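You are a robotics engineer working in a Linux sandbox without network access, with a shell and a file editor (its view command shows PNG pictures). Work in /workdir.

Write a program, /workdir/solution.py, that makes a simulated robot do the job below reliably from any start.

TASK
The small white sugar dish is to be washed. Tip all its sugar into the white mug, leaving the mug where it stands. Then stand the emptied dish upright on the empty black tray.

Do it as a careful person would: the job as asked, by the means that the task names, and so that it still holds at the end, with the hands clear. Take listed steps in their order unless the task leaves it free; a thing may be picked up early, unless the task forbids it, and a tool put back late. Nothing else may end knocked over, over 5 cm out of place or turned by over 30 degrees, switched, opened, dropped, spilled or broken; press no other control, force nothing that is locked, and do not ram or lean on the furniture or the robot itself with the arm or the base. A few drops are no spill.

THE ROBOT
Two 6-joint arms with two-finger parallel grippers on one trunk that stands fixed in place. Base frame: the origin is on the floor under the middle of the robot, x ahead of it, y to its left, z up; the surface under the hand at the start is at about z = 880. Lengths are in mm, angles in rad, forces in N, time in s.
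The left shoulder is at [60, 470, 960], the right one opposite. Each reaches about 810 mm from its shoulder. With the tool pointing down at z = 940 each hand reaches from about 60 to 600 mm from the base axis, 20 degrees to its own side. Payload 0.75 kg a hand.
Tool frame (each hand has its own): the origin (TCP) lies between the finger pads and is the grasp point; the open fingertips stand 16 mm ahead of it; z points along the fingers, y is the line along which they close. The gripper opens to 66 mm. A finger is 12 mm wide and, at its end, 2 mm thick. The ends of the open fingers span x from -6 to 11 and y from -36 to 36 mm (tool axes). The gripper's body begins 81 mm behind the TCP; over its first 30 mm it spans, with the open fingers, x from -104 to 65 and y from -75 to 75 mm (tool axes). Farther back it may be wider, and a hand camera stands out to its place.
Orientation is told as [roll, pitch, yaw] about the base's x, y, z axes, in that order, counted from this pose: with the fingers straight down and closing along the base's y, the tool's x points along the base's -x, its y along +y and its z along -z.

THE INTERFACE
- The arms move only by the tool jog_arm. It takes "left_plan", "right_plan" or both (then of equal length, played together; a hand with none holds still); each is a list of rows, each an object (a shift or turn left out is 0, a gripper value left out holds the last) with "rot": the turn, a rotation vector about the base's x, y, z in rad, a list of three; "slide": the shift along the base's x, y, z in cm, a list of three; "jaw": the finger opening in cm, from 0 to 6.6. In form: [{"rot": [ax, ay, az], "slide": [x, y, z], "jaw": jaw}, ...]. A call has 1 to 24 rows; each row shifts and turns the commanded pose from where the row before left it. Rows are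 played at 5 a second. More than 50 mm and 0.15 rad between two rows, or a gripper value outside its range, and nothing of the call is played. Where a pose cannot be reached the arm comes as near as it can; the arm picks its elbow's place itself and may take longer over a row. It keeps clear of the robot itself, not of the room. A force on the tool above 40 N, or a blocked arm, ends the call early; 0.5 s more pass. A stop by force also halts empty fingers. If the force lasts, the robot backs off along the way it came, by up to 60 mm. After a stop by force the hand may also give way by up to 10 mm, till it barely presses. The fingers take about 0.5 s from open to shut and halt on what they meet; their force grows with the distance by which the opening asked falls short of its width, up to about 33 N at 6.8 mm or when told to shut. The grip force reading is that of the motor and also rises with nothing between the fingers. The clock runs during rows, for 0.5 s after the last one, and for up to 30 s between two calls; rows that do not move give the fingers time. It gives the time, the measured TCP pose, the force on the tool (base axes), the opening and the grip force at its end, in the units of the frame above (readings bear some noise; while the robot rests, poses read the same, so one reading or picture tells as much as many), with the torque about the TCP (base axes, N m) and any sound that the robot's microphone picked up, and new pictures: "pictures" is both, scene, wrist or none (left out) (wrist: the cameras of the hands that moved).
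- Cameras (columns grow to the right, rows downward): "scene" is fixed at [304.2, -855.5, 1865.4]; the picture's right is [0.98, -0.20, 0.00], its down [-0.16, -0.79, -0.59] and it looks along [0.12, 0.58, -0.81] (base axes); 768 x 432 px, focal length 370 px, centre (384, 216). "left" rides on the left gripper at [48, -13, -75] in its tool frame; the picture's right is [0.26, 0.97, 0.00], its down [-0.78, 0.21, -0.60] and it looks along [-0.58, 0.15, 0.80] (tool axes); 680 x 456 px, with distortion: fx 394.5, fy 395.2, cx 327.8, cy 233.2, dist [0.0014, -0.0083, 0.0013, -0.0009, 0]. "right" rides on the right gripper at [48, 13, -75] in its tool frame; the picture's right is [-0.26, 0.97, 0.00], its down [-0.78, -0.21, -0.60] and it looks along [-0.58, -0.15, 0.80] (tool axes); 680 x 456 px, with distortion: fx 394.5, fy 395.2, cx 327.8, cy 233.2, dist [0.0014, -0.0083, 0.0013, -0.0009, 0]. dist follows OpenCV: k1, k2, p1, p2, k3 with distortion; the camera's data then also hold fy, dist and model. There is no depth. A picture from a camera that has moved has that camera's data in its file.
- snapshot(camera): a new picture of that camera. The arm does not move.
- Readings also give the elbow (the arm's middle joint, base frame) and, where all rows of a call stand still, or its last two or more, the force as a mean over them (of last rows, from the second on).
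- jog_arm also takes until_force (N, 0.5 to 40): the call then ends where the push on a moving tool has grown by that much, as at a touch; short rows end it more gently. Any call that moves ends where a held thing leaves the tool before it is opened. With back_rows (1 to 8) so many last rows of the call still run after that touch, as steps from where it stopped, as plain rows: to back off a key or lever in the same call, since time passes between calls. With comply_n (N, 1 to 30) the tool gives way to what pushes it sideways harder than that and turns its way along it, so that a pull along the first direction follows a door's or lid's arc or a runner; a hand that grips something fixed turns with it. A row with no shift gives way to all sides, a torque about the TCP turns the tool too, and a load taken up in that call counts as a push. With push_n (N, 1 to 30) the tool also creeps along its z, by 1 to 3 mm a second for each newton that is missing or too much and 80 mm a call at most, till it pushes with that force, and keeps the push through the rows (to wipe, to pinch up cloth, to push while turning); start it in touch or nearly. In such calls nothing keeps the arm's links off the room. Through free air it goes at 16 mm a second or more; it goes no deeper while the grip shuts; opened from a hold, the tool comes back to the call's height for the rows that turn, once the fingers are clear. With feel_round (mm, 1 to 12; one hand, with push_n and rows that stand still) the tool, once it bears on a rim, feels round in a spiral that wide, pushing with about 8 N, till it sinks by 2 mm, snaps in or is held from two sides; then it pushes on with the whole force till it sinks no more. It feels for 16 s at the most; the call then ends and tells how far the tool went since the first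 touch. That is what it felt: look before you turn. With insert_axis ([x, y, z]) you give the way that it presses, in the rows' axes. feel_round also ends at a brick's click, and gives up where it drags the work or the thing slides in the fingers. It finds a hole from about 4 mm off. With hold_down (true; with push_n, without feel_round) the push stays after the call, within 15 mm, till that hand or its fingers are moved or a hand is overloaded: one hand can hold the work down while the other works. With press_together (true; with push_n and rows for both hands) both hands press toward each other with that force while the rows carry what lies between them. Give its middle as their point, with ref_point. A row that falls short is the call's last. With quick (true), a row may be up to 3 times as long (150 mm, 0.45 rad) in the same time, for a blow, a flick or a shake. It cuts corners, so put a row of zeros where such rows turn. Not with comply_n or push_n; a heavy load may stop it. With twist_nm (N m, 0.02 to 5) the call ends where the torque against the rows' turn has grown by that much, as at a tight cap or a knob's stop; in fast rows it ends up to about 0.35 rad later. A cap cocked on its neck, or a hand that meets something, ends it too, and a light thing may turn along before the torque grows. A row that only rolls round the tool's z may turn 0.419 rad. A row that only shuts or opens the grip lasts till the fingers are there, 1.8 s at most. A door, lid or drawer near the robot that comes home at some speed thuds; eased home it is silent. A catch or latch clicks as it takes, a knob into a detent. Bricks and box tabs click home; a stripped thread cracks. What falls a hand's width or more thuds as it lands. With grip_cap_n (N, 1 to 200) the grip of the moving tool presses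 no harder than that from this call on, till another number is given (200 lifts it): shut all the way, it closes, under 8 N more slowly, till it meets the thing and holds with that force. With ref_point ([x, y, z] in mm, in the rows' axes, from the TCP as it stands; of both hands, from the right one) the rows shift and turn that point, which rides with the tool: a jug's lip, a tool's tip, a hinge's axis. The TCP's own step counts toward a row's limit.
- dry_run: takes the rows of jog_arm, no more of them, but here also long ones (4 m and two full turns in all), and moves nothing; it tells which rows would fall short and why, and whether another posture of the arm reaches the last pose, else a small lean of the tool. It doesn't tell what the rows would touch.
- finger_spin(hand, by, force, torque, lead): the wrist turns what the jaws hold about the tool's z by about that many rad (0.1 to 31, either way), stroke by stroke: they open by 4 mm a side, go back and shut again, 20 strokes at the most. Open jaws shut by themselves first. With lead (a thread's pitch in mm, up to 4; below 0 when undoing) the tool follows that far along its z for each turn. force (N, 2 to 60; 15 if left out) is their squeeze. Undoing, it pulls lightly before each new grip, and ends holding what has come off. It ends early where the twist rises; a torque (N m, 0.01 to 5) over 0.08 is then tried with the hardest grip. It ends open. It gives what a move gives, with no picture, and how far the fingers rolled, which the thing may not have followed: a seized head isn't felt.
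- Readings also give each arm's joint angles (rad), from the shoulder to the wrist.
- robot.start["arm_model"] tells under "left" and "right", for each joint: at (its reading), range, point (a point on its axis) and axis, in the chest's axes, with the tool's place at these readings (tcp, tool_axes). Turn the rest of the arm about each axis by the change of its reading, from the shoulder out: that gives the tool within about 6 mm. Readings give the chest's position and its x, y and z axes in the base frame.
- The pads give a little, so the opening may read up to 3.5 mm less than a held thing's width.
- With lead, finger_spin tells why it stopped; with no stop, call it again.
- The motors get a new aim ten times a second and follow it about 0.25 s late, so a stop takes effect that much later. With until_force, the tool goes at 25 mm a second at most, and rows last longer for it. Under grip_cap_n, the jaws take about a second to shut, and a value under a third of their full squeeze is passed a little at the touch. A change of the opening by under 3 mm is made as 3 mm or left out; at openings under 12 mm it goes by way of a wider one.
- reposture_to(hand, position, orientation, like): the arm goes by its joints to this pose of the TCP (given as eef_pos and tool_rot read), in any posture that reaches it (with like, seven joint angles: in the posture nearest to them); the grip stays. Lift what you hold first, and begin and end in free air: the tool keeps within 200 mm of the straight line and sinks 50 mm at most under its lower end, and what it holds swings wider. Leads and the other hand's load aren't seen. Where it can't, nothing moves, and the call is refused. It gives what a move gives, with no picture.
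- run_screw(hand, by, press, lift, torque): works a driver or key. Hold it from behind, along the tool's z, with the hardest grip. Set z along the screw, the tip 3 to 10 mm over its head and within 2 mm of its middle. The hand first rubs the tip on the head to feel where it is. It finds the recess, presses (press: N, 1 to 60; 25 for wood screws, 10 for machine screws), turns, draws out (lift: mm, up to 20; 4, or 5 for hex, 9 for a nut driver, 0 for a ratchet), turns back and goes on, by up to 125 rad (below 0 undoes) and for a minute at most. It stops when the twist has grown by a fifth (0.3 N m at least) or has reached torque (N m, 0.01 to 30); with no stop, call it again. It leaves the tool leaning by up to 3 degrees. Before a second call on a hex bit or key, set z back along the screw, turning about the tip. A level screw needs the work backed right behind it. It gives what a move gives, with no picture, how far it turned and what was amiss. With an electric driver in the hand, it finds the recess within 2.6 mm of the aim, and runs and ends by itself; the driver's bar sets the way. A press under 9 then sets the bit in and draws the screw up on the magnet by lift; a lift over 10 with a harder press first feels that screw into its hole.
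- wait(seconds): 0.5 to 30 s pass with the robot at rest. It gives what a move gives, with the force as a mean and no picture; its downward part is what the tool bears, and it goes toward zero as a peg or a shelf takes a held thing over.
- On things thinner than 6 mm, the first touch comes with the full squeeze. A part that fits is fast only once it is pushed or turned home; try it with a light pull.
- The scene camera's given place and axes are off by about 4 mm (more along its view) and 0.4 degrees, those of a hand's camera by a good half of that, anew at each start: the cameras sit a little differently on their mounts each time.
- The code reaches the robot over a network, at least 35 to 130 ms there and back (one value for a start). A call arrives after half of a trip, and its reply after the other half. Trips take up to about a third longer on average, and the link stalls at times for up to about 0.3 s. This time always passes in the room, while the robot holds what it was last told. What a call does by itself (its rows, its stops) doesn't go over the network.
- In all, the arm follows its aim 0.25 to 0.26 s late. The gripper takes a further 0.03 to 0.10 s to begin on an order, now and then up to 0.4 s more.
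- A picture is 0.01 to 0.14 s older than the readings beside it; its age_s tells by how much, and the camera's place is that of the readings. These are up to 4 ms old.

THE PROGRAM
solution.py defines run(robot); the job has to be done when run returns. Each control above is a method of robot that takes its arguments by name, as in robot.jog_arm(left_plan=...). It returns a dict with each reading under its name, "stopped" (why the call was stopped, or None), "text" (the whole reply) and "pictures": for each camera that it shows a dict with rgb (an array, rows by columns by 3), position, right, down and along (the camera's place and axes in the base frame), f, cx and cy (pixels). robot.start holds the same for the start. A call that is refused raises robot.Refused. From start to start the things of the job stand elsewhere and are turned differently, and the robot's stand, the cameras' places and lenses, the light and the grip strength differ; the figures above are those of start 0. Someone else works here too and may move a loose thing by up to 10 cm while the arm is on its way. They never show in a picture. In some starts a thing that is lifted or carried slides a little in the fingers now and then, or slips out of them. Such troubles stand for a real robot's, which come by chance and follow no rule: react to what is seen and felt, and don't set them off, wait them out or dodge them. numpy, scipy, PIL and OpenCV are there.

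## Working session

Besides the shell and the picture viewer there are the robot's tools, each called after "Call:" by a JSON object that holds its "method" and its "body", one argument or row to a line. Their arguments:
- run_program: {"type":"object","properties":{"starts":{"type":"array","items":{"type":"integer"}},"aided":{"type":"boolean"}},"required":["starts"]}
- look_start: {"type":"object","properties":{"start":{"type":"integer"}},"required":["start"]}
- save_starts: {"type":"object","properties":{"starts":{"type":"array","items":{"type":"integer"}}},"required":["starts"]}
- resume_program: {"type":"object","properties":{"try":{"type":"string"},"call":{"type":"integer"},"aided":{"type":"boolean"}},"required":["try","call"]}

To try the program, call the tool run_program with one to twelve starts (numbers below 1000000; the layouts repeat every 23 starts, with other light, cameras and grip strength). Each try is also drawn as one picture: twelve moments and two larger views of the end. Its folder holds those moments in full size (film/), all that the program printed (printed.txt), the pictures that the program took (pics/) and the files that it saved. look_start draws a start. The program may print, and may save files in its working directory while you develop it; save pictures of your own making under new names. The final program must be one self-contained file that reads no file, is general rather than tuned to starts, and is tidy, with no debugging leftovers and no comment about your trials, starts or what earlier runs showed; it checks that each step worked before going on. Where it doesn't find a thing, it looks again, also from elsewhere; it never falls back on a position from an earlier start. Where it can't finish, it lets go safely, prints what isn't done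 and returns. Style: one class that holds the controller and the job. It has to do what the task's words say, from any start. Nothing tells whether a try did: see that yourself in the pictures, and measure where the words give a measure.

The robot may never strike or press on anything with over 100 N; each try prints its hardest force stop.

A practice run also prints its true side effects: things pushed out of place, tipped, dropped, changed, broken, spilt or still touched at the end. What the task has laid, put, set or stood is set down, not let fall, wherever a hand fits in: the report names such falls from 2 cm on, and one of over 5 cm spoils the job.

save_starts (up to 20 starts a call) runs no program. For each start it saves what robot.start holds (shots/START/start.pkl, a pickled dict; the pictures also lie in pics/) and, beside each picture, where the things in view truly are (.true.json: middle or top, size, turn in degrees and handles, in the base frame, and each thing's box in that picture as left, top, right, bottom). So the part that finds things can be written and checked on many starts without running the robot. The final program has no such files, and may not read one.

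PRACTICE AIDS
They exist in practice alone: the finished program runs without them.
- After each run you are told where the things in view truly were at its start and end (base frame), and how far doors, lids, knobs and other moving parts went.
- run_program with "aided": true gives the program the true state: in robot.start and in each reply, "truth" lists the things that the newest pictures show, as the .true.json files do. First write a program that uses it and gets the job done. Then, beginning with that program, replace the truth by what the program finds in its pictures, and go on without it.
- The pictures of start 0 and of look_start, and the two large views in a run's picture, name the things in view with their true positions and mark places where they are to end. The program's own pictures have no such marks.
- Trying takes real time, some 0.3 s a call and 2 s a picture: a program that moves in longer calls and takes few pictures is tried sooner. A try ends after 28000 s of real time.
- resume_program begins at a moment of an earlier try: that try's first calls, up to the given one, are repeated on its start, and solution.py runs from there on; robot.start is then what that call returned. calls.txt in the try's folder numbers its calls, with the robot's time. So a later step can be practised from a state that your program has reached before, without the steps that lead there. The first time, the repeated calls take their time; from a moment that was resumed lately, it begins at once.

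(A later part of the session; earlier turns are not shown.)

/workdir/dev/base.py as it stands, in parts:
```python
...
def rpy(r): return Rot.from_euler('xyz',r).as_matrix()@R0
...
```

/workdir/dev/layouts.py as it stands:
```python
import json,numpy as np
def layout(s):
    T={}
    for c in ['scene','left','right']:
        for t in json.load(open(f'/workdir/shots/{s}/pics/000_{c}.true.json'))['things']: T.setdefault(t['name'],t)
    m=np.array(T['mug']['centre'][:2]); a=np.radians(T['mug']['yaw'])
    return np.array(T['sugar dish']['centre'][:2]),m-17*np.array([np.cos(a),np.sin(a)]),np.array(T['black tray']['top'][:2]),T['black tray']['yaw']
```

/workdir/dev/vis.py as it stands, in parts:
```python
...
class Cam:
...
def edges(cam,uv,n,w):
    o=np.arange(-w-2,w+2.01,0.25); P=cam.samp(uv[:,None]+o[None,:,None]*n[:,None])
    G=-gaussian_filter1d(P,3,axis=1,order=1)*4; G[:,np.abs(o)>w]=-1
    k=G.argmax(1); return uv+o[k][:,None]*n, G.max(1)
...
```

```bash
cd /workdir && cat > dev/t6.py <<'EOF'
import sys; sys.path.insert(0,'/workdir/dev')
from vis import *
from scipy.optimize import minimize
np.set_printoptions(linewidth=220,suppress=True)
L=pickle.load(open('runs/003_start1/log.pkl','rb')); D={r['tag']:r for r in L}
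L2=pickle.load(open('runs/005_start16/log.pkl','rb')); D2={r['tag']:r for r in L2}
S=[(D['look4'],'right'),(D['shut'],'right'),(D['25'],'right'),(D['Llook1'],'left'),(D2['over'],'right'),(D2['pre'],'right')]
S=[(r,h,Cam(r['pictures'][h])) for r,h in S]
def pieces(x):
    a=[(x[0],0,16),(x[1],0,16),(x[0],2.5,16),(x[1],2.5,16),(x[2],0,-45),(x[3],0,-45),(x[4],x[5],-45),(x[6],x[7],-45)]
    b=[(x[8],0,x[9]),(x[10],x[11],x[12]),(x[13],x[14],x[15]),(x[16],x[17],x[18]),(x[19],0,-70),(x[19],x[20],-70),(-20,0,-60),(-20,30,-60)]
    return np.array(a),np.array(b)
def mask(r,h,cam,x,k=2):
    m=np.zeros((456//k,680//k),np.uint8); p,R=np.array(r[h+'_eef_pos']),rpy(r[h+'_tool_rot'])
    for s in(1,-1):
        for P in pieces(x):
            X=((P+[0,r[h+'_width']/2,0])*[1,s,1])@R.T+p; C=(X-cam.pos)@cam.R; uv=C[:,:2]/np.maximum(C[:,2:],3)*cam.f+cam.c
            cv2.fillConvexPoly(m,cv2.convexHull((uv/k*16).astype(np.int32)),255,cv2.LINE_AA,4)
    return m/255.
T=[cv2.resize((cv2.GaussianBlur(c.rgb.max(2),(0,0),1)<52).astype(np.float32),(340,228),interpolation=cv2.INTER_AREA) for r,h,c in S]
def cost(x): return sum(np.abs(mask(r,h,c,x)-t).sum()+ (np.maximum(t-mask(r,h,c,x),0).sum()*0.5) for (r,h,c),t in zip(S,T))
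x=np.array([-1,4,-14,16,-8,25,10,25, 16,-45,18,15,-45,12,28,-45,5,34,-50,18,30.])
best=cost(x); rng=np.random.default_rng(0)
for it in range(6000):
    y=x+rng.normal(size=len(x))*(rng.random(len(x))<0.2)*rng.choice([0.5,1.5,4]); c=cost(y)
    if c<best: best,x=c,y
print(best); print(*[p.round(0) for p in pieces(x)],sep='\n')
ims=[]
for r,h,c in S:
    im=np.clip((c.rgb/255.)**0.6*255,0,255).astype(np.uint8).copy(); m=(mask(r,h,c,x,1)>0.5).astype(np.uint8)
    cv2.drawContours(im,cv2.findContours(m,cv2.RETR_LIST,cv2.CHAIN_APPROX_NONE)[0],-1,(0,255,0),1); ims.append(cv2.resize(im,(510,342),interpolation=cv2.INTER_AREA))
cv2.imwrite('/tmp/a.png',np.vstack([np.hstack(ims[i:i+3]) for i in range(0,len(ims),3)])[...,::-1])
EOF
time python3 dev/t6.py
```

```text
58618.051960784316
[[  4.   0.  16.]
 [ 10.   0.  16.]
 [  4.   2.  16.]
 [ 10.   2.  16.]
 [  3.   0. -45.]
 [  2.   0. -45.]
 [-37.  13. -45.]
 [ 24.  26. -45.]]
[[  3.   0. -53.]
 [ 18.  18. -36.]
 [ 22.  34. -37.]
 [  7.  43. -36.]
 [ 22.   0. -70.]
 [ 22.  26. -70.]
 [-20.   0. -60.]
 [-20.  30. -60.]]
real	0m12.749s
user	0m12.763s
sys	0m0.160s
```

View /tmp/a.png

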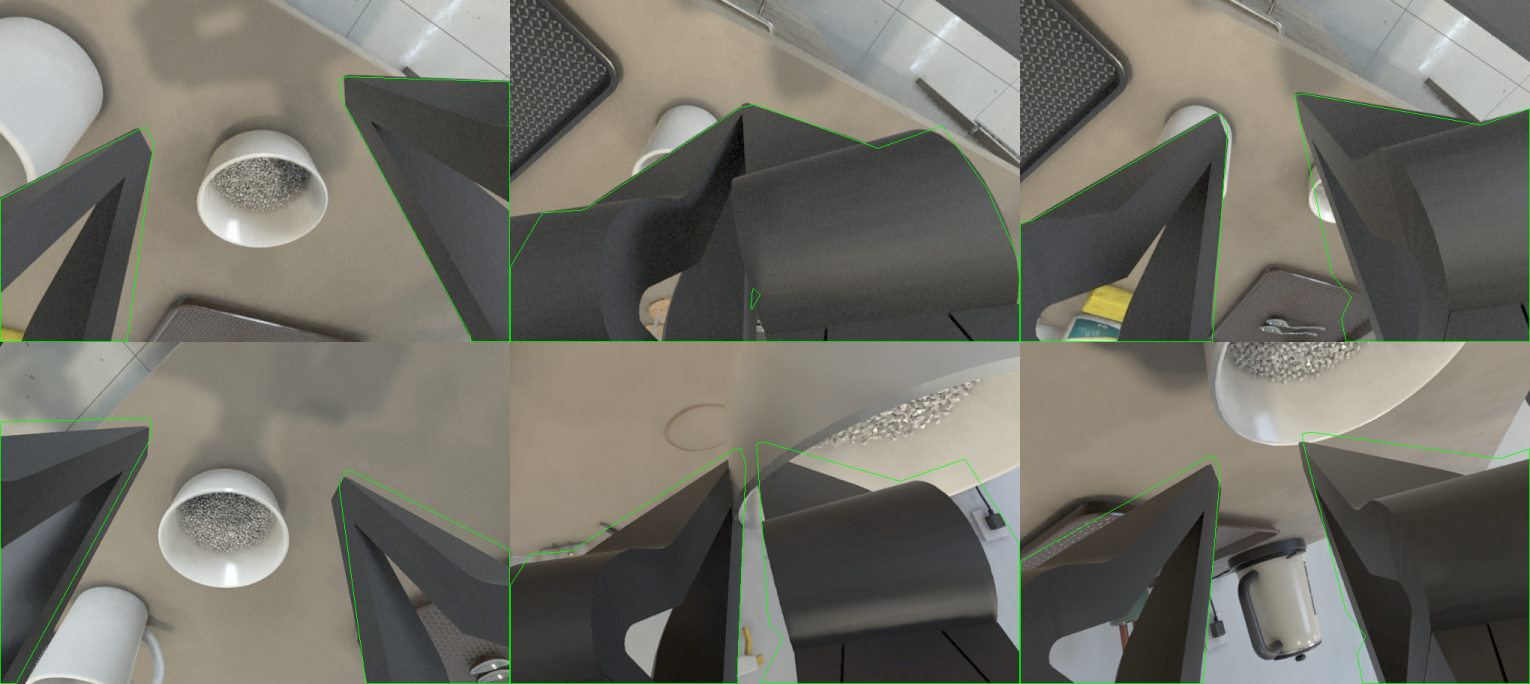

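Call:
{"method": "save_starts", "body": {
  "starts": [23,24,25,26,27,28,29,30,31,32,33,34,35,36,37,38,39,40,41,42]
}}

```text
shots/23: start.pkl, pics/000_scene.true.json, pics/000_right.true.json, pics/000_left.true.json
shots/24: start.pkl, pics/000_scene.true.json, pics/000_right.true.json, pics/000_left.true.json
shots/25: start.pkl, pics/000_scene.true.json, pics/000_right.true.json, pics/000_left.true.json
shots/26: start.pkl, pics/000_scene.true.json, pics/000_right.true.json, pics/000_left.true.json
shots/27: start.pkl, pics/000_scene.true.json, pics/000_right.true.json, pics/000_left.true.json
shots/28: start.pkl, pics/000_scene.true.json, pics/000_right.true.json, pics/000_left.true.json
shots/29: start.pkl, pics/000_scene.true.json, pics/000_right.true.json, pics/000_left.true.json
shots/30: start.pkl, pics/000_scene.true.json, pics/000_right.true.json, pics/000_left.true.json
shots/31: start.pkl, pics/000_scene.true.json, pics/000_right.true.json, pics/000_left.true.json
shots/32: start.pkl, pics/000_scene.true.json, pics/000_right.true.json, pics/000_left.true.json
shots/33: start.pkl, pics/000_scene.true.json, pics/000_right.true.json, pics/000_left.true.json
shots/34: start.pkl, pics/000_scene.true.json, pics/000_right.true.json, pics/000_left.true.json
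shots/35: start.pkl, pics/000_scene.true.json, pics/000_right.true.json, pics/000_left.true.json
shots/36: start.pkl, pics/000_scene.true.json, pics/000_right.true.json, pics/000_left.true.json
shots/37: start.pkl, pics/000_scene.true.json, pics/000_right.true.json, pics/000_left.true.json
shots/38: start.pkl, pics/000_scene.true.json, pics/000_right.true.json, pics/000_left.true.json
shots/39: start.pkl, pics/000_scene.true.json, pics/000_right.true.json, pics/000_left.true.json
shots/40: start.pkl, pics/000_scene.true.json, pics/000_right.true.json, pics/000_left.true.json
shots/41: start.pkl, pics/000_scene.true.json, pics/000_right.true.json, pics/000_left.true.json
shots/42: start.pkl, pics/000_scene.true.json, pics/000_right.true.json, pics/000_left.true.json
```

Call:
{"method": "save_starts", "body": {
  "starts": [43,44,45,46,47,48,49,50,51,52,53,54,55,56,57,58,59,60,61,62]
}}

```text
shots/43: start.pkl, pics/000_scene.true.json, pics/000_right.true.json, pics/000_left.true.json
shots/44: start.pkl, pics/000_scene.true.json, pics/000_right.true.json, pics/000_left.true.json
shots/45: start.pkl, pics/000_scene.true.json, pics/000_right.true.json, pics/000_left.true.json
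shots/46: start.pkl, pics/000_scene.true.json, pics/000_right.true.json, pics/000_left.true.json
shots/47: start.pkl, pics/000_scene.true.json, pics/000_right.true.json, pics/000_left.true.json
shots/48: start.pkl, pics/000_scene.true.json, pics/000_right.true.json, pics/000_left.true.json
shots/49: start.pkl, pics/000_scene.true.json, pics/000_right.true.json, pics/000_left.true.json
shots/50: start.pkl, pics/000_scene.true.json, pics/000_right.true.json, pics/000_left.true.json
shots/51: start.pkl, pics/000_scene.true.json, pics/000_right.true.json, pics/000_left.true.json
shots/52: start.pkl, pics/000_scene.true.json, pics/000_right.true.json, pics/000_left.true.json
shots/53: start.pkl, pics/000_scene.true.json, pics/000_right.true.json, pics/000_left.true.json
shots/54: start.pkl, pics/000_scene.true.json, pics/000_right.true.json, pics/000_left.true.json
shots/55: start.pkl, pics/000_scene.true.json, pics/000_right.true.json, pics/000_left.true.json
shots/56: start.pkl, pics/000_scene.true.json, pics/000_right.true.json, pics/000_left.true.json
shots/57: start.pkl, pics/000_scene.true.json, pics/000_right.true.json, pics/000_left.true.json
shots/58: start.pkl, pics/000_scene.true.json, pics/000_right.true.json, pics/000_left.true.json
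shots/59: start.pkl, pics/000_scene.true.json, pics/000_right.true.json, pics/000_left.true.json
shots/60: start.pkl, pics/000_scene.true.json, pics/000_right.true.json, pics/000_left.true.json
shots/61: start.pkl, pics/000_scene.true.json, pics/000_right.true.json, pics/000_left.true.json
shots/62: start.pkl, pics/000_scene.true.json, pics/000_right.true.json, pics/000_left.true.json
```

```bash
cd /workdir && cat > dev/main.py <<'EOF'
"""Tip the sugar dish into the mug, then stand the dish on the black tray.

The dish is wider than the jaws, so it is pinched by its wall. Dish and mug are
found by their bright rims. Every rim that is seen updates one Kalman filter over
the places of the things, the dish's seat in the fingers, the joints' zero errors
and the cameras' mounting errors. Lengths are in mm, poses are 4 x 4 matrices.
"""
from itertools import product
from types import SimpleNamespace

import cv2
import numpy as np
from scipy.ndimage import gaussian_filter1d, map_coordinates, uniform_filter1d
from scipy.spatial.transform import Rotation

X, Y, Z = np.eye(3)
HANDS = ("right", "left")
MIRROR = {"right": 1, "left": -1}
TOOL_DOWN = np.diag([-1.0, 1.0, -1.0])
TOOL_IN_LINK = np.array([[0.0, 0, 1], [0, 1, 0], [-1, 0, 0]])
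JOINT_FRICTION = np.array([0.004, 0.014, 0.005, 0.003, 0.004, 0.003])
LEAST_ELBOW, LEAST_WRIST = 0.62, 0.3  # straighter than this, a joint is near its singularity

# The hand as boxes (x, y and z ranges in the tool frame), and a finger as two convex pieces.
HAND_BOXES = [(-8, 12, -20, 20, -15, 16), (-16, 20, -36, 36, -50, -15),
              (-24, 28, -55, 55, -81, -50), (-33, 35, -75, 75, -112, -81),
              (-106, -30, -23, 23, -132, -81), (35, 65, -26, 26, -100, -66),
              (-35, 35, -40, 40, -240, -112)]
FINGER_PIECES = [[(3, -1, 17), (11, -1, 17), (11, 3, 17), (3, -1, -45), (-37, 13, -45), (25, 27, -45)],
                 [(3, -1, -53), (19, 18, -35), (23, 35, -36), (7, 44, -35), (22, -1, -70),
                  (22, 27, -70), (-20, -1, -60), (-20, 30, -60)]]
ARM_RADIUS = 42

TABLE_Z = 880.0
# Outer radius and width of the rim, height, and the outline as (radius, depth under the rim).
SHAPES = {"dish": SimpleNamespace(radius=43.3, band=2.3, height=45, outline=[(43.3, 0), (39.5, 33), (25, 45)]),
          "mug": SimpleNamespace(radius=37.2, band=3.7, height=88, outline=[(37.2, 0), (37, 84), (34, 88)])}
HANDLE_REACH, HANDLE_TOP = 72, 80
TRAY_SIZE, TRAY_RIM, TRAY_FLOOR = np.array([328.0, 267.0]), 18, 4

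GRIP_LEAN, GRIP_DEPTH, WALL_FLARE = np.radians(33), 10, 0.11
JAW_OPEN, JAW_ASTRIDE = 66, 28
HOVER = 70
# Tilt in degrees against the height of the pouring lip over the mug's rim.
LIP_HEIGHT = ([0, 30, 45, 60, 75, 90, 100], [65, 56, 46, 34, 23, 14, 11])
LIP_SETBACK = 10
TILT_AIMED, TILT_EMPTY, TILT_MOST = 56, 121, 131


def turn(vector):
    return cv2.Rodrigues(np.asarray(vector, float))[0]


def turn_vector(rot):
    return Rotation.from_matrix(rot).as_rotvec()


def pose(rot=np.eye(3), at=(0, 0, 0)):
    result = np.eye(4)
    result[:3, :3], result[:3, 3] = rot, at
    return result


def inverse(frame):
    return pose(frame[:3, :3].T, -frame[:3, :3].T @ frame[:3, 3])


def carry(frame, points):
    return np.asarray(points, float) @ frame[:3, :3].T + frame[:3, 3]


def shifted(frame, shift, spin=(0, 0, 0)):
    """The frame moved, and turned about its own origin, along the base's axes."""
    return pose(turn(spin) @ frame[:3, :3], frame[:3, 3] + shift)


def gap(start, end):
    """Shift and turn that lead from one frame to another."""
    return end[:3, 3] - start[:3, 3], turn_vector(end[:3, :3] @ start[:3, :3].T)


def line(start, end, step=25.0, angle_step=0.1):
    shift, spin = gap(start, end)
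    count = int(max(1, np.ceil(np.linalg.norm(shift) / step), np.ceil(np.linalg.norm(spin) / angle_step)))
    return [shifted(start, shift * k / count, spin * k / count) for k in range(1, count + 1)]


def spokes(count):
    angle = np.arange(count) * 2 * np.pi / count
    return np.column_stack([np.cos(angle), np.sin(angle), np.zeros(count)])


def body_points(shape):
    return np.vstack([spokes(24) * radius - Z * depth for radius, depth in shape.outline])


def box_points(box, spacing):
    axes = [np.linspace(low, high, int((high - low) / spacing) + 2) for low, high in zip(box[::2], box[1::2])]
    return np.array(list(product(*axes)))


def jacobian(function, state):
    base = function(state)
    return base, np.stack([(function(state + step) - base) / 1e-4 for step in np.eye(len(state)) * 1e-4], -1)


def sample(image, pixels):
    return map_coordinates(image, [pixels[..., 1], pixels[..., 0]], order=1, mode="nearest")


def pixels_of(view, points):
    """Picture places of points that are given in the camera's frame."""
    depth = np.maximum(points[..., 2], 3.0)
    x, y = points[..., 0] / depth, points[..., 1] / depth
    k1, k2, p1, p2, k3 = view.dist
    r = np.minimum(x * x + y * y, 2.0)
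    gain = 1 + r * (k1 + r * (k2 + r * k3))
    bent = [x * gain + 2 * p1 * x * y + p2 * (r + 2 * x * x), y * gain + p1 * (r + 2 * y * y) + 2 * p2 * x * y]
    return np.stack(bent, -1) * view.focal + view.centre


def rays_of(view, pixels):
    matrix = np.array([[view.focal[0], 0, view.centre[0]], [0, view.focal[1], view.centre[1]], [0, 0, 1]])
    flat = cv2.undistortPoints(pixels.reshape(-1, 1, 2), matrix, view.dist).reshape(-1, 2)
    return np.column_stack([flat, np.ones(len(flat))])


HAND_POINTS = np.vstack([box_points(box, 25) for box in HAND_BOXES])


class SugarDishJob:
    """The controller of both arms and the job that it does with them."""

    def __init__(self, robot):
        self.robot = robot
        self.reading = robot.start
        self.random = np.random.default_rng(0)
        self.arms = {hand: self.describe_arm(hand) for hand in HANDS}
        self.holder = None
        self.tray = None
        self.seen = set()
        self.emptied = False

        mount = [1.6] * 3 + [0.003] * 3
        joints = [0.008, 0.012, 0.012, 0.015, 0.015, 0.08]
        spreads = {"right": joints, "left": joints, "right mount": mount, "left mount": mount,
                   "scene mount": [3, 3, 7] + [0.006] * 3, "table": [3],
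                   "dish": [1, 1, 0.3], "mug": [1, 1, 0.3], "seat": [1, 1, 1, 0.01, 0.01]}
        ends = np.cumsum([len(spread) for spread in spreads.values()])
        self.slot = {name: slice(end - len(spreads[name]), end) for name, end in zip(spreads, ends)}
        self.state = np.zeros(ends[-1])
        self.covariance = np.diag(np.concatenate(list(spreads.values())) ** 2)
        self.grip = np.eye(4)

    # ------------------------------------------------------------------ kinematics

    def describe_arm(self, hand):
        model = self.reading["arm_model"][hand]
        point = np.array(model["point"], float) + self.reading["chest position"]
        upper = point[3] - point[1]
        outward = turn(Z * MIRROR[hand] * model["at"][0]) @ X
        low, high = np.delete(np.array(model["range"]), 2, 0).T
        low[2], low[4] = LEAST_ELBOW, LEAST_WRIST
        tool = self.read_pose(hand)
        return SimpleNamespace(
            shoulder=point[1], upper=np.linalg.norm(upper), fore=np.linalg.norm(point[5] - point[3]),
            crank=np.arctan2(upper @ outward, upper[2]) - model["at"][1],
            hand=np.linalg.norm(np.array(model["tcp"]) - model["point"][5]), low=low, high=high,
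            lens=inverse(tool) @ self.picture_pose(self.reading["pictures"][hand]),
            command=tool, lead=np.zeros(6), heading=np.zeros(6))

    def read_pose(self, hand):
        rot = Rotation.from_euler("xyz", self.reading[f"{hand}_tool_rot"]).as_matrix()
        return pose(rot @ TOOL_DOWN, self.reading[f"{hand}_eef_pos"])

    def links(self, hand, q):
        """Elbow, wrist and tool pose at these joint angles."""
        arm, sign = self.arms[hand], MIRROR[hand]
        swing = turn(Z * sign * q[0])
        elbow = arm.shoulder + swing @ turn(Y * (q[1] + arm.crank)) @ Z * arm.upper
        fore = swing @ turn(Y * (q[1] + q[2] - np.pi / 2))
        wrist = elbow + fore[:, 0] * arm.fore
        rot = fore @ turn(X * sign * q[3]) @ turn(Y * q[4]) @ turn(X * sign * q[5]) @ TOOL_IN_LINK
        return elbow, wrist, pose(rot, wrist + rot[:, 2] * arm.hand)

    def joints_for(self, hand, tool):
        """Joint angles for a tool pose; the elbow comes out straight where it is out of reach."""
        arm, sign = self.arms[hand], MIRROR[hand]
        wrist = tool[:3, 3] - tool[:3, 2] * arm.hand - arm.shoulder
        swing = np.arctan2(wrist[1], wrist[0])
        cosine = (wrist @ wrist - arm.upper ** 2 - arm.fore ** 2) / (2 * arm.upper * arm.fore)
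        bend = np.arccos(np.clip(cosine, -1, 1))
        rise = (np.arctan2(np.hypot(*wrist[:2]), wrist[2])
                - np.arctan2(arm.fore * np.sin(bend), arm.upper + arm.fore * np.cos(bend)))
        rest = (turn(Z * swing) @ turn(Y * (rise + bend - np.pi / 2))).T @ tool[:3, :3] @ TOOL_IN_LINK.T
        return np.array([sign * swing, rise - arm.crank, bend + arm.crank,
                         sign * np.arctan2(rest[1, 0], -rest[2, 0]), np.arccos(np.clip(rest[0, 0], -1, 1)),
                         sign * np.arctan2(rest[0, 1], rest[0, 2])])

    def motors(self, hand):
        return self.joints_for(hand, self.read_pose(hand))

    def motors_for(self, hand, tool):
        return self.joints_for(hand, tool) - self.state[self.slot[hand]]

    def tool(self, hand):
        """Where the tool truly is."""
        return self.links(hand, self.motors(hand) + self.state[self.slot[hand]])[2]

    def bearing(self, hand, place):
        return np.arctan2(*(place[:2] - self.arms[hand].shoulder[:2])[::-1])

    # ------------------------------------------------------------------ the estimate

    def restart(self, name, value, spread):
        """Forget what was known of one part of the state."""
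        slot = self.slot[name]
        self.state[slot] = value
        self.covariance[slot, :] = self.covariance[:, slot] = 0
        self.loosen(name, spread)

    def loosen(self, name, spread):
        slot = self.slot[name]
        self.covariance[slot, slot] += np.eye(slot.stop - slot.start) * np.square(spread)

    def table(self):
        return TABLE_Z + self.state[self.slot["table"]][0]

    def seat(self, state=None):
        """The dish's rim in the frame of the tool that holds it."""
        seat = (self.state if state is None else state)[self.slot["seat"]]
        return self.grip @ pose(turn([seat[3], seat[4], 0]), seat[:3])

    def rim(self, thing, state=None, motors=None):
        """Frame in the middle of a thing's rim, with z out of its mouth."""
        state = self.state if state is None else state
        if thing == "dish" and self.holder:
            q = motors[self.holder] if motors else self.motors(self.holder)
            return self.links(self.holder, q + state[self.slot[self.holder]])[2] @ self.seat(state)
        level = TABLE_Z + state[self.slot["table"]][0] + SHAPES[thing].height
        return pose(at=state[self.slot[thing]] + Z * level)

    def place(self, thing):
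        return self.rim(thing)[:3, 3]

    def camera(self, view, state=None):
        state = self.state if state is None else state
        error = state[self.slot[f"{view.name} mount"]]
        frame = view.frame
        if view.name in HANDS:
            q = view.motors[view.name] + state[self.slot[view.name]]
            frame = self.links(view.name, q)[2] @ self.arms[view.name].lens
        return frame @ pose(turn(error[3:]), error[:3])

    # ------------------------------------------------------------------ pictures

    @staticmethod
    def picture_pose(picture):
        axes = np.column_stack([picture["right"], picture["down"], picture["along"]])
        return pose(Rotation.from_matrix(axes).as_matrix(), picture["position"])

    def look(self, name):
        return self.view_of(name, self.robot.snapshot(camera=name)["pictures"][name])

    def view_of(self, name, picture):
        view = SimpleNamespace(
            name=name, rgb=picture["rgb"].astype(np.float32), frame=self.picture_pose(picture),
            focal=np.array([picture["f"], picture.get("fy", picture["f"])]),
            centre=np.array([picture["cx"], picture["cy"]]), dist=np.array(picture.get("dist", np.zeros(5)), float),
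            motors={hand: self.motors(hand) for hand in HANDS})
        if name in HANDS:
            view.motors[name] = self.joints_for(name, view.frame @ inverse(self.arms[name].lens))
        view.grey = view.rgb.mean(2)
        view.log = np.log(view.grey + 12)
        view.robot = self.robot_pieces(view)
        return view

    def robot_pieces(self, view):
        """The parts of the robot that may be in the way of a camera, as convex point sets."""
        pieces = []
        cube = box_points((-ARM_RADIUS, ARM_RADIUS) * 3, 999) * 0.8
        for hand in HANDS:
            elbow, wrist, tool = self.links(hand, view.motors[hand] + self.state[self.slot[hand]])
            half = Y * self.reading[f"{hand}_width"] / 2
            pieces += [carry(tool, (piece + half) * [1, sign, 1]) for piece in FINGER_PIECES for sign in (1, -1)]
            if hand != view.name:
                pieces += [carry(tool, box_points(box, 999)) for box in HAND_BOXES[3:]]
                pieces += [np.vstack([cube + elbow, cube + end]) for end in (wrist, self.arms[hand].shoulder)]
        return pieces

    def unhidden(self, view, wanted=None):
        """Mask of the pixels where neither the robot nor another vessel can hide the wanted thing."""
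        eye = inverse(self.camera(view))
        pieces = list(view.robot)
        for thing in self.seen - {wanted}:
            rim = self.rim(thing, motors=view.motors)
            if wanted in self.seen:
                behind = self.rim(wanted, motors=view.motors)
                if np.linalg.norm((eye @ rim)[:3, 3]) > np.linalg.norm((eye @ behind)[:3, 3]):
                    continue
            pieces.append(carry(rim, body_points(SHAPES[thing])))
        hidden = np.zeros(view.grey.shape, np.uint8)
        for piece in pieces:
            points = carry(eye, piece)
            if np.mean(points[:, 2] > 0) > 0.7:
                corners = np.clip(pixels_of(view, points), -5000, 5000).astype(np.int32)
                cv2.fillConvexPoly(hidden, cv2.convexHull(corners), 1)
        hidden = cv2.dilate(hidden, np.ones((5, 5) if view.name == "scene" else (11, 11)))
        hidden[:3] = hidden[-3:] = hidden[:, :3] = hidden[:, -3:] = 1
        return 1 - hidden.astype(np.float32)

    def plan_view(self, view, images, height, middle, reach, pitch):
        """The images as seen from straight above on a level plane, and the places of their cells."""
        steps = np.arange(-reach, reach + 1e-6, pitch)
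        places = np.stack(np.meshgrid(middle[0] + steps, middle[1] + steps, [height], indexing="ij"), -1)[:, :, 0]
        pixels = pixels_of(view, carry(inverse(self.camera(view)), places)).astype(np.float32)
        return [cv2.remap(image, pixels[..., 0], pixels[..., 1], cv2.INTER_LINEAR, borderMode=cv2.BORDER_REPLICATE)
                for image in images], places

    # ------------------------------------------------------------------ rims

    def ring_candidates(self, view, thing, middle, reach, lift=0.0):
        """Places, best first, where a bright ring of the thing's size lies at its height."""
        shape, pitch = SHAPES[thing], 1.5
        radius, flank = shape.radius - shape.band / 2, shape.band / 2 + 3.6
        (grey, clear), places = self.plan_view(view, [view.log, self.unhidden(view, thing)],
                                               self.table() + lift + shape.height, middle, reach + 55, pitch)
        grey = cv2.GaussianBlur(grey, (0, 0), 0.7)
        margin = int(55 / pitch)

        def at(image, offset):
            i, j = margin + np.rint(offset[:2] / pitch).astype(int)
            return image[i:i + len(image) - 2 * margin, j:j + len(image) - 2 * margin]

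        total = count = 0
        for spoke in spokes(40):
            crest, shown = at(grey, spoke * radius), at(clear, spoke * radius)
            outer = np.tanh((crest - at(grey, spoke * (radius + flank))) / 0.15)
            inner = np.tanh((crest - at(grey, spoke * (radius - flank))) / 0.1)
            total, count = total + shown * (0.55 * outer + 0.45 * inner), count + shown
        score = total / np.maximum(count, 28)
        peaks = np.argwhere((score == cv2.dilate(score, np.ones((15, 15)))) & (score > 0.3))
        peaks = sorted(peaks, key=lambda peak: -score[tuple(peak)])[:5]
        return [(score[tuple(peak)], places[tuple(peak + margin)]) for peak in peaks]

    def body_match(self, view, thing, place):
        """How well the picture shows the thing's pale, plain wall ending where it should."""
        shape = SHAPES[thing]
        eye = self.camera(view)
        toward = (eye[:3, 3] - place) * [1, 1, 0]
        facing = spokes(48)
        facing = facing[facing @ toward > 0.35 * np.linalg.norm(toward)]
        radius, depth = shape.outline[1]

        def colours(out, down):
            pixels = pixels_of(view, carry(inverse(eye), place + facing * out - Z * down))
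            return np.log(np.stack([sample(view.rgb[..., k], pixels) for k in range(3)], -1) + 12)

        upper, lower = colours(radius, 0.45 * depth), colours(radius, 0.75 * depth)
        beyond = colours(radius + 8, shape.height + 6)
        plain = np.linalg.norm(upper - lower, axis=1)
        ending = np.linalg.norm(lower - beyond, axis=1)
        return float(np.mean(np.tanh((ending - plain) / 0.2)))

    def rim_edges(self, view, thing, state):
        """Points on the rim's outer and inner edge in the picture, as two closed curves."""
        shape = SHAPES[thing]
        frame = inverse(self.camera(view, state)) @ self.rim(thing, state, view.motors)
        rings = np.array([shape.radius, shape.radius - shape.band])[:, None, None] * spokes(120)
        return pixels_of(view, carry(frame, rings))

    @staticmethod
    def outward(curves):
        along = np.roll(curves, -1, -2) - np.roll(curves, 1, -2)
        normal = along[..., ::-1] * [1, -1] / (np.linalg.norm(along, axis=-1, keepdims=True) + 1e-9)
        return normal * np.sign(np.sum((curves - curves.mean(-2, keepdims=True)) * normal))

    def align_rim(self, view, thing, clear):
        """The likely state whose rim runs best along the picture's edges."""
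        curves, slope = jacobian(lambda state: self.rim_edges(view, thing, state), self.state)
        normal = self.outward(curves)
        near = np.all((curves > -40) & (curves < np.array(view.grey.shape[::-1]) + 40), axis=-1)
        if near.sum() < 20:
            return None
        band = np.median(np.linalg.norm(curves[0] - curves[1], axis=1)[near[0] | near[1]])
        curves, slope, normal = curves[near], slope[near], normal[near]
        root = np.linalg.cholesky(self.covariance + 1e-12 * np.eye(len(self.state)))
        modes = np.linalg.svd(np.einsum("na,nas->ns", normal, slope) @ root, full_matrices=False)[2][:5]
        basis = root @ modes.T
        motion = (slope @ basis).reshape(-1, 5)

        smooth = cv2.GaussianBlur(view.log, (0, 0), max(0.6, band / 10))
        gy, gx = np.gradient(smooth)
        double = np.column_stack([normal[:, 0] ** 2 - normal[:, 1] ** 2, 2 * normal[:, 0] * normal[:, 1]])
        elite, spread = np.zeros((1, 5)), 1.3
        for blur in np.array([3, 2, 1.3, 1]) * max(0.9, band / 6):
            a, b, energy = (cv2.GaussianBlur(part, (0, 0), blur)
                            for part in (gx * gx - gy * gy, 2 * gx * gy, gx * gx + gy * gy))
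            scale = clear / (energy + (0.03 / blur) ** 2)
            a, b = a * scale, b * scale
            trials = elite[self.random.integers(len(elite), size=4000)] + spread * self.random.normal(size=(4000, 5))
            trials = np.vstack([elite, trials])
            moved = np.rint(curves + (trials @ motion.T).reshape(len(trials), -1, 2)).astype(int)
            u, v = np.clip(moved[..., 0], 0, a.shape[1] - 1), np.clip(moved[..., 1], 0, a.shape[0] - 1)
            score = (a[v, u] * double[:, 0] + b[v, u] * double[:, 1]).mean(1) - 0.002 * np.sum(trials ** 2, axis=1)
            elite, spread = trials[np.argsort(-score)[:25]], spread * 0.35
        return self.state + basis @ elite[0]

    def fit_rim(self, view, thing):
        """Fit the state to the thing's rim in one picture; the estimate itself stays as it is."""
        shape = SHAPES[thing]
        clear = self.unhidden(view, thing)
        state = self.align_rim(view, thing, clear)
        if state is None:
            return None
        held = thing == "dish" and view.name == self.holder
        radii = np.array([shape.radius, shape.radius - shape.band])[:, None]
        information = np.linalg.inv(self.covariance)
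        for reach in (1.6, 1.0, 0.7, 0.5):
            curves = self.rim_edges(view, thing, state)
            normal = self.outward(curves)
            band = np.abs(np.sum((curves[0] - curves[1]) * normal[0], axis=1))
            shown = sample(clear, curves) > 0.99
            if shown.sum() < 24:
                return None
            width = reach * np.clip(0.45 * band, 2.2, 6)
            offsets = np.arange(-13, 13.1, 0.25)
            profile = sample(view.grey, curves[:, :, None] + offsets[:, None] * normal[:, :, None])
            profile = uniform_filter1d(profile, 3, axis=1, mode="wrap")
            rise = 4 * gaussian_filter1d(profile, 3, axis=2, order=1) * np.array([-1, 1])[:, None, None]
            rise = np.abs(rise) if held else rise
            peak = (rise >= np.roll(rise, 1, 2)) & (rise >= np.roll(rise, -1, 2))
            rise = rise * peak * (np.abs(offsets) <= width[:, None])
            found = curves + offsets[rise.argmax(2)][..., None] * normal
            contrast = rise.max(2) / (sample(view.grey, found) + 20)
            weight = shown * np.clip((contrast - 0.006) / 0.02, 0, 1)
            rays = rays_of(view, np.clip(found, -100, 900)).reshape(2, -1, 3)

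            def misses(trial):
                eye = inverse(self.rim(thing, trial, view.motors)) @ self.camera(view, trial)
                slant = rays @ eye[:3, :3].T
                hit = eye[:2, 3] - slant[..., :2] * eye[2, 3] / slant[..., 2:]
                return ((np.linalg.norm(hit, axis=-1) - radii) * band / shape.band).ravel()

            noise = 0.5 + 0.03 * np.median(band[shown[0] | shown[1]])
            for _ in range(2):
                miss, slope = jacobian(misses, state)
                trust = weight.ravel() / (1 + (miss / (2.5 * reach * noise)) ** 2) / (8 * noise ** 2)
                # Blur widens or narrows a rim as a whole, so its size is trusted less than its place.
                pull = np.diag(trust) - np.outer(trust, trust) / (trust.sum() + 1 / 0.35 ** 2)
                total = information + slope.T @ pull @ slope
                state = state - np.linalg.solve(total, information @ (state - self.state) + slope.T @ pull @ miss)
        agree = (weight.ravel() > 0.3) & (np.abs(misses(state)) < 1.6 * noise)
        change = state - self.state
        return SimpleNamespace(state=state, covariance=np.linalg.inv(total), shown=shown.mean(),
                               match=agree.sum() / shown.sum(), surprise=np.sqrt(change @ information @ change))
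EOF
cat > dev/t7.py <<'EOF'
import sys,pickle,time; sys.path.insert(0,'/workdir/dev')
from main import *
from layouts import layout
np.set_printoptions(linewidth=220,suppress=True,precision=2)
class R: pass
for s in range(63):
    r=R(); r.start=pickle.load(open(f'/workdir/shots/{s}/start.pkl','rb')); J=SugarDishJob(r)
    v=J.view_of('scene',r.start['pictures']['scene']); d,m,t,_=layout(s); o=f'{s:2d}'
    for th,tr in (('dish',d),('mug',m)):
        C=J.ring_candidates(v,th,(480,-20),400)
        C=[(sc,J.body_match(v,th,p),np.linalg.norm(p[:2]-tr),p) for sc,p in C]
        good=[c for c in C if c[2]<25]; bad=[c for c in C if c[2]>=25]
        o+=f' | {th} '+(f'{good[0][0]:.2f} b{good[0][1]:5.2f} e{good[0][2]:3.0f}' if good else '----')
        if good:
            J.restart(th,[*good[0][3][:2],0],[8,8,.3]); f=J.fit_rim(v,th); o+=f' m{f.match:.2f} s{f.shown:.2f}' if f else ' none'
        if bad: b=max(bad,key=lambda c:c[0]+0.3*c[1]); o+=f' X {b[0]:.2f} b{b[1]:5.2f}'
    print(o)
EOF
time python3 dev/t7.py
```

```text
 0 | dish 0.37 b 0.70 e 11 m0.52 s0.35 | mug 0.95 b 0.08 e 10 m0.92 s1.00 X 0.41 b 0.47
 1 | dish 0.87 b 0.12 e 12 m0.72 s1.00 X 0.37 b 0.36 | mug 1.00 b 0.22 e 11 m1.00 s1.00 X 0.35 b 0.43
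 2 | dish 0.85 b 0.43 e  9 m0.92 s1.00 X 0.45 b 0.58 | mug 0.96 b-0.09 e  9 m1.00 s1.00 X 0.51 b 0.54
 3 | dish 0.94 b 0.05 e  2 m0.94 s0.90 X 0.35 b 0.46 | mug 0.98 b 0.24 e  1 m1.00 s1.00 X 0.43 b 0.37
 4 | dish 0.89 b 0.30 e 10 m0.54 s1.00 X 0.46 b 0.62 | mug 0.89 b 0.59 e 13 m0.80 s0.67 X 0.39 b-0.16
 5 | dish 0.99 b-0.64 e  4 m0.97 s1.00 X 0.35 b 0.39 | mug 0.94 b 0.08 e  5 m0.98 s1.00 X 0.43 b 0.20
 6 | dish 0.97 b 0.09 e  8 m0.90 s1.00 X 0.36 b 0.95 | mug 0.91 b 0.75 e  6 m0.98 s1.00 X 0.44 b 0.20
 7 | dish 0.89 b-0.13 e 12 m0.89 s1.00 X 0.40 b 0.59 | mug 0.88 b 0.57 e 14 m0.90 s1.00 X 0.47 b 0.37
 8 | dish 0.79 b 0.30 e  3 m0.59 s0.74 X 0.35 b 0.09 | mug 0.98 b 0.17 e  1 m1.00 s1.00 X 0.49 b 0.45
 9 | dish 0.97 b-0.17 e  7 m0.84 s1.00 X 0.44 b 0.27 | mug 0.89 b 0.65 e 13 m0.94 s1.00 X 0.45 b 0.48
10 | dish 0.81 b-0.33 e  8 m0.76 s1.00 X 0.35 b 0.27 | mug 1.00 b 0.15 e  4 m1.00 s1.00 X 0.48 b 0.44
11 | dish 0.91 b 0.12 e  2 m0.81 s1.00 X 0.40 b 0.56 | mug 0.94 b 0.47 e  4 m0.96 s1.00 X 0.40 b 0.13
12 | dish 0.90 b 0.19 e  8 m0.54 s1.00 X 0.31 b 0.15 | mug 0.95 b 0.23 e  8 m0.95 s1.00 X 0.33 b 0.77
13 | dish 0.98 b-0.02 e  7 m0.94 s1.00 X 0.43 b 0.26 | mug 0.96 b 0.56 e  6 m1.00 s1.00 X 0.41 b 0.17
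14 | dish 0.90 b 0.22 e 13 m0.66 s1.00 X 0.35 b 0.49 | mug 0.97 b-0.04 e 12 m1.00 s1.00 X 0.32 b 0.80
15 | dish 0.90 b 0.36 e  7 m0.87 s1.00 X 0.31 b 0.67 | mug 1.00 b 0.12 e  6 m1.00 s1.00 X 0.37 b 0.69
16 | dish 0.92 b-0.04 e 14 m0.96 s1.00 X 0.42 b 0.16 | mug 0.92 b 0.34 e 14 m0.97 s1.00 X 0.42 b 0.99
17 | dish 0.96 b-0.20 e  1 m0.84 s1.00 X 0.34 b 0.67 | mug 0.98 b 0.17 e  4 m1.00 s1.00 X 0.43 b 0.27
18 | dish 0.96 b-0.18 e  6 m0.97 s1.00 X 0.43 b 0.16 | mug 0.99 b 0.30 e  8 m1.00 s1.00 X 0.46 b 0.15
19 | dish 0.85 b 0.12 e 20 m0.50 s1.00 X 0.38 b 0.12 | mug 0.95 b 0.27 e 18 m0.96 s1.00 X 0.34 b 0.69
20 | dish 0.86 b 0.29 e  8 m0.75 s1.00 X 0.36 b 0.19 | mug 0.91 b 0.26 e  9 m0.93 s0.82 X 0.42 b 0.67
21 | dish 0.96 b-0.25 e  3 m0.99 s1.00 X 0.41 b 0.35 | mug 0.94 b 0.10 e  3 m0.97 s1.00 X 0.51 b 0.13
22 | dish 0.94 b-0.25 e  2 m0.93 s1.00 X 0.44 b 0.25 | mug 0.97 b 0.50 e  2 m1.00 s1.00 X 0.47 b-0.33
23 | dish 0.85 b 0.15 e 13 m0.52 s1.00 X 0.34 b-0.18 | mug 0.96 b-0.10 e 13 m0.96 s1.00 X 0.37 b 0.82
24 | dish 0.89 b-0.13 e 15 m0.86 s1.00 X 0.31 b 0.47 | mug 0.92 b 0.60 e 18 m0.92 s1.00 X 0.47 b-0.00
25 | dish 0.89 b 0.22 e 12 m0.93 s1.00 X 0.48 b 0.15 | mug 0.96 b-0.20 e  8 m0.99 s1.00 X 0.37 b 0.62
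26 | dish 0.92 b-0.31 e 10 m0.97 s1.00 X 0.53 b-0.02 | mug 0.94 b 0.15 e 11 m0.97 s1.00 X 0.47 b-0.09
27 | dish 0.68 b-0.19 e 14 m0.67 s0.59 X 0.45 b 0.11 | mug 0.99 b 0.10 e 15 m1.00 s1.00 X 0.55 b-0.22
28 | dish 0.93 b-0.11 e  3 m0.98 s1.00 X 0.49 b 0.33 | mug 0.93 b 0.33 e  6 m0.97 s1.00 X 0.43 b 0.17
29 | dish 0.89 b 0.08 e 11 m0.86 s1.00 X 0.35 b 0.25 | mug 0.97 b-0.20 e 11 m0.99 s1.00 X 0.41 b 0.25
30 | dish 0.89 b-0.52 e  3 m0.85 s1.00 X 0.40 b 0.82 | mug 0.97 b 0.60 e  4 m0.99 s1.00 X 0.41 b 0.10
31 | dish 0.85 b-0.24 e 10 m0.80 s1.00 X 0.32 b 0.59 | mug 0.95 b 0.47 e 14 m0.97 s1.00 X 0.32 b 0.59
32 | dish 0.91 b 0.19 e  3 m0.87 s1.00 X 0.31 b 0.79 | mug 0.99 b 0.10 e  2 m1.00 s1.00 X 0.38 b 0.22
33 | dish 0.93 b 0.24 e 14 m0.67 s1.00 X 0.32 b 0.02 | mug 0.96 b 0.58 e 12 m0.95 s1.00 X 0.35 b 0.22
34 | dish 0.90 b-0.01 e 13 m0.93 s1.00 X 0.31 b 0.33 | mug 0.98 b 0.04 e 11 m0.99 s1.00 X 0.48 b 0.80
35 | dish 0.76 b 0.44 e  2 m0.67 s1.00 X 0.34 b 0.21 | mug 0.96 b 0.04 e  2 m1.00 s1.00 X 0.44 b 0.73
36 | dish 0.88 b-0.30 e 16 m0.80 s1.00 X 0.41 b 0.51 | mug 0.93 b 0.40 e 13 m0.95 s1.00 X 0.42 b-0.03
37 | dish 0.87 b 0.16 e  4 m0.59 s0.78 X 0.33 b 0.07 | mug 0.95 b 0.16 e  5 m0.97 s1.00 X 0.42 b 0.31
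38 | dish 0.96 b-0.16 e  5 m0.78 s1.00 X 0.49 b 0.42 | mug 0.90 b 0.53 e  8 m0.96 s1.00 X 0.55 b 0.24
39 | dish 0.96 b-0.11 e  4 m1.00 s1.00 X 0.37 b 0.23 | mug 0.94 b 0.28 e  5 m0.97 s1.00 X 0.47 b 0.33
40 | dish 0.92 b 0.12 e  6 m0.95 s1.00 X 0.48 b 0.25 | mug 0.93 b 0.27 e 10 m1.00 s1.00 X 0.45 b 0.16
41 | dish 0.98 b-0.08 e  8 m1.00 s1.00 X 0.37 b 0.45 | mug 0.95 b 0.05 e  9 m1.00 s1.00 X 0.43 b 0.56
42 | dish 0.95 b-0.27 e 10 m0.88 s1.00 X 0.41 b 0.17 | mug 0.99 b 0.36 e  8 m1.00 s1.00 X 0.46 b 0.41
43 | dish 0.92 b 0.68 e  5 m0.85 s1.00 X 0.42 b 0.32 | mug 0.99 b 0.63 e  6 m1.00 s1.00 X 0.44 b 0.13
44 | dish 0.92 b 0.60 e  5 m0.56 s1.00 X 0.38 b 0.67 | mug 0.80 b 0.65 e  2 m0.82 s1.00 X 0.38 b 0.64
45 | dish 0.97 b-0.30 e  8 m0.95 s1.00 X 0.45 b 0.12 | mug 0.98 b 0.13 e  9 m0.98 s1.00 X 0.41 b 0.34
46 | dish 0.86 b-0.05 e 22 m0.62 s1.00 X 0.31 b 0.45 | mug 0.94 b 0.32 e 20 m0.94 s1.00 X 0.35 b 1.00
47 | dish 0.91 b-0.38 e 11 m0.98 s1.00 X 0.42 b 0.65 | mug 0.99 b 0.04 e 13 m1.00 s1.00 X 0.47 b 0.21
48 | dish 0.82 b-0.46 e  5 m0.90 s1.00 X 0.49 b 0.38 | mug 0.98 b 0.61 e  7 m1.00 s1.00 X 0.47 b 0.05
49 | dish 0.96 b-0.04 e  9 m0.97 s1.00 X 0.33 b 0.26 | mug 0.96 b 0.14 e 10 m0.97 s1.00 X 0.40 b 0.75
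50 | dish 0.87 b 0.42 e  5 m0.63 s1.00 X 0.30 b 0.95 | mug 0.95 b 0.52 e  5 m0.94 s1.00 X 0.37 b 0.62
51 | dish 0.93 b-0.14 e  9 m0.97 s1.00 X 0.48 b 0.32 | mug 0.97 b 0.32 e 12 m0.97 s1.00 X 0.43 b 0.27
52 | dish 0.90 b 0.68 e  2 m0.62 s1.00 X 0.37 b 0.81 | mug 0.85 b 0.96 e  5 m0.90 s1.00 X 0.38 b-0.32
53 | dish 0.91 b-0.10 e  9 m0.86 s1.00 X 0.39 b 0.19 | mug 0.98 b-0.04 e  8 m1.00 s1.00 X 0.34 b 0.10
54 | dish 0.96 b-0.34 e  5 m0.93 s1.00 X 0.41 b 0.15 | mug 0.98 b 0.32 e  6 m1.00 s1.00 X 0.39 b 0.41
55 | dish 0.97 b 0.26 e  5 m0.94 s1.00 X 0.43 b 0.16 | mug 0.92 b 0.51 e  7 m0.97 s1.00 X 0.40 b-0.07
56 | dish 0.94 b-0.27 e 10 m0.95 s1.00 X 0.32 b 0.85 | mug 0.92 b 0.77 e 14 m0.97 s1.00 X 0.44 b 0.36
57 | dish 0.81 b-0.11 e 12 m0.89 s1.00 X 0.54 b 0.14 | mug 0.99 b 0.09 e 14 m1.00 s1.00 X 0.39 b 0.26
58 | dish 0.96 b-0.09 e 14 m0.81 s1.00 X 0.36 b 0.95 | mug 0.92 b 0.16 e 17 m0.93 s1.00 X 0.40 b 0.37
59 | dish 0.95 b 0.44 e  6 m0.91 s1.00 X 0.43 b 0.21 | mug 0.91 b 0.62 e  9 m0.91 s1.00 X 0.45 b 0.79
60 | dish 0.96 b-0.17 e  5 m0.98 s1.00 X 0.39 b 0.59 | mug 0.96 b 0.61 e  9 m0.98 s1.00 X 0.44 b 0.55
61 | dish 0.81 b-0.04 e 13 m0.75 s1.00 X 0.31 b-0.26 | mug 0.96 b 0.40 e 12 m0.98 s1.00 X 0.35 b 0.42
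62 | dish 0.90 b-0.16 e 20 m0.97 s1.00 X 0.40 b 0.35 | mug 0.96 b-0.10 e 22 m0.98 s1.00 X 0.40 b 0.24
real	0m19.704s
user	0m37.124s
sys	0m1.691s
```

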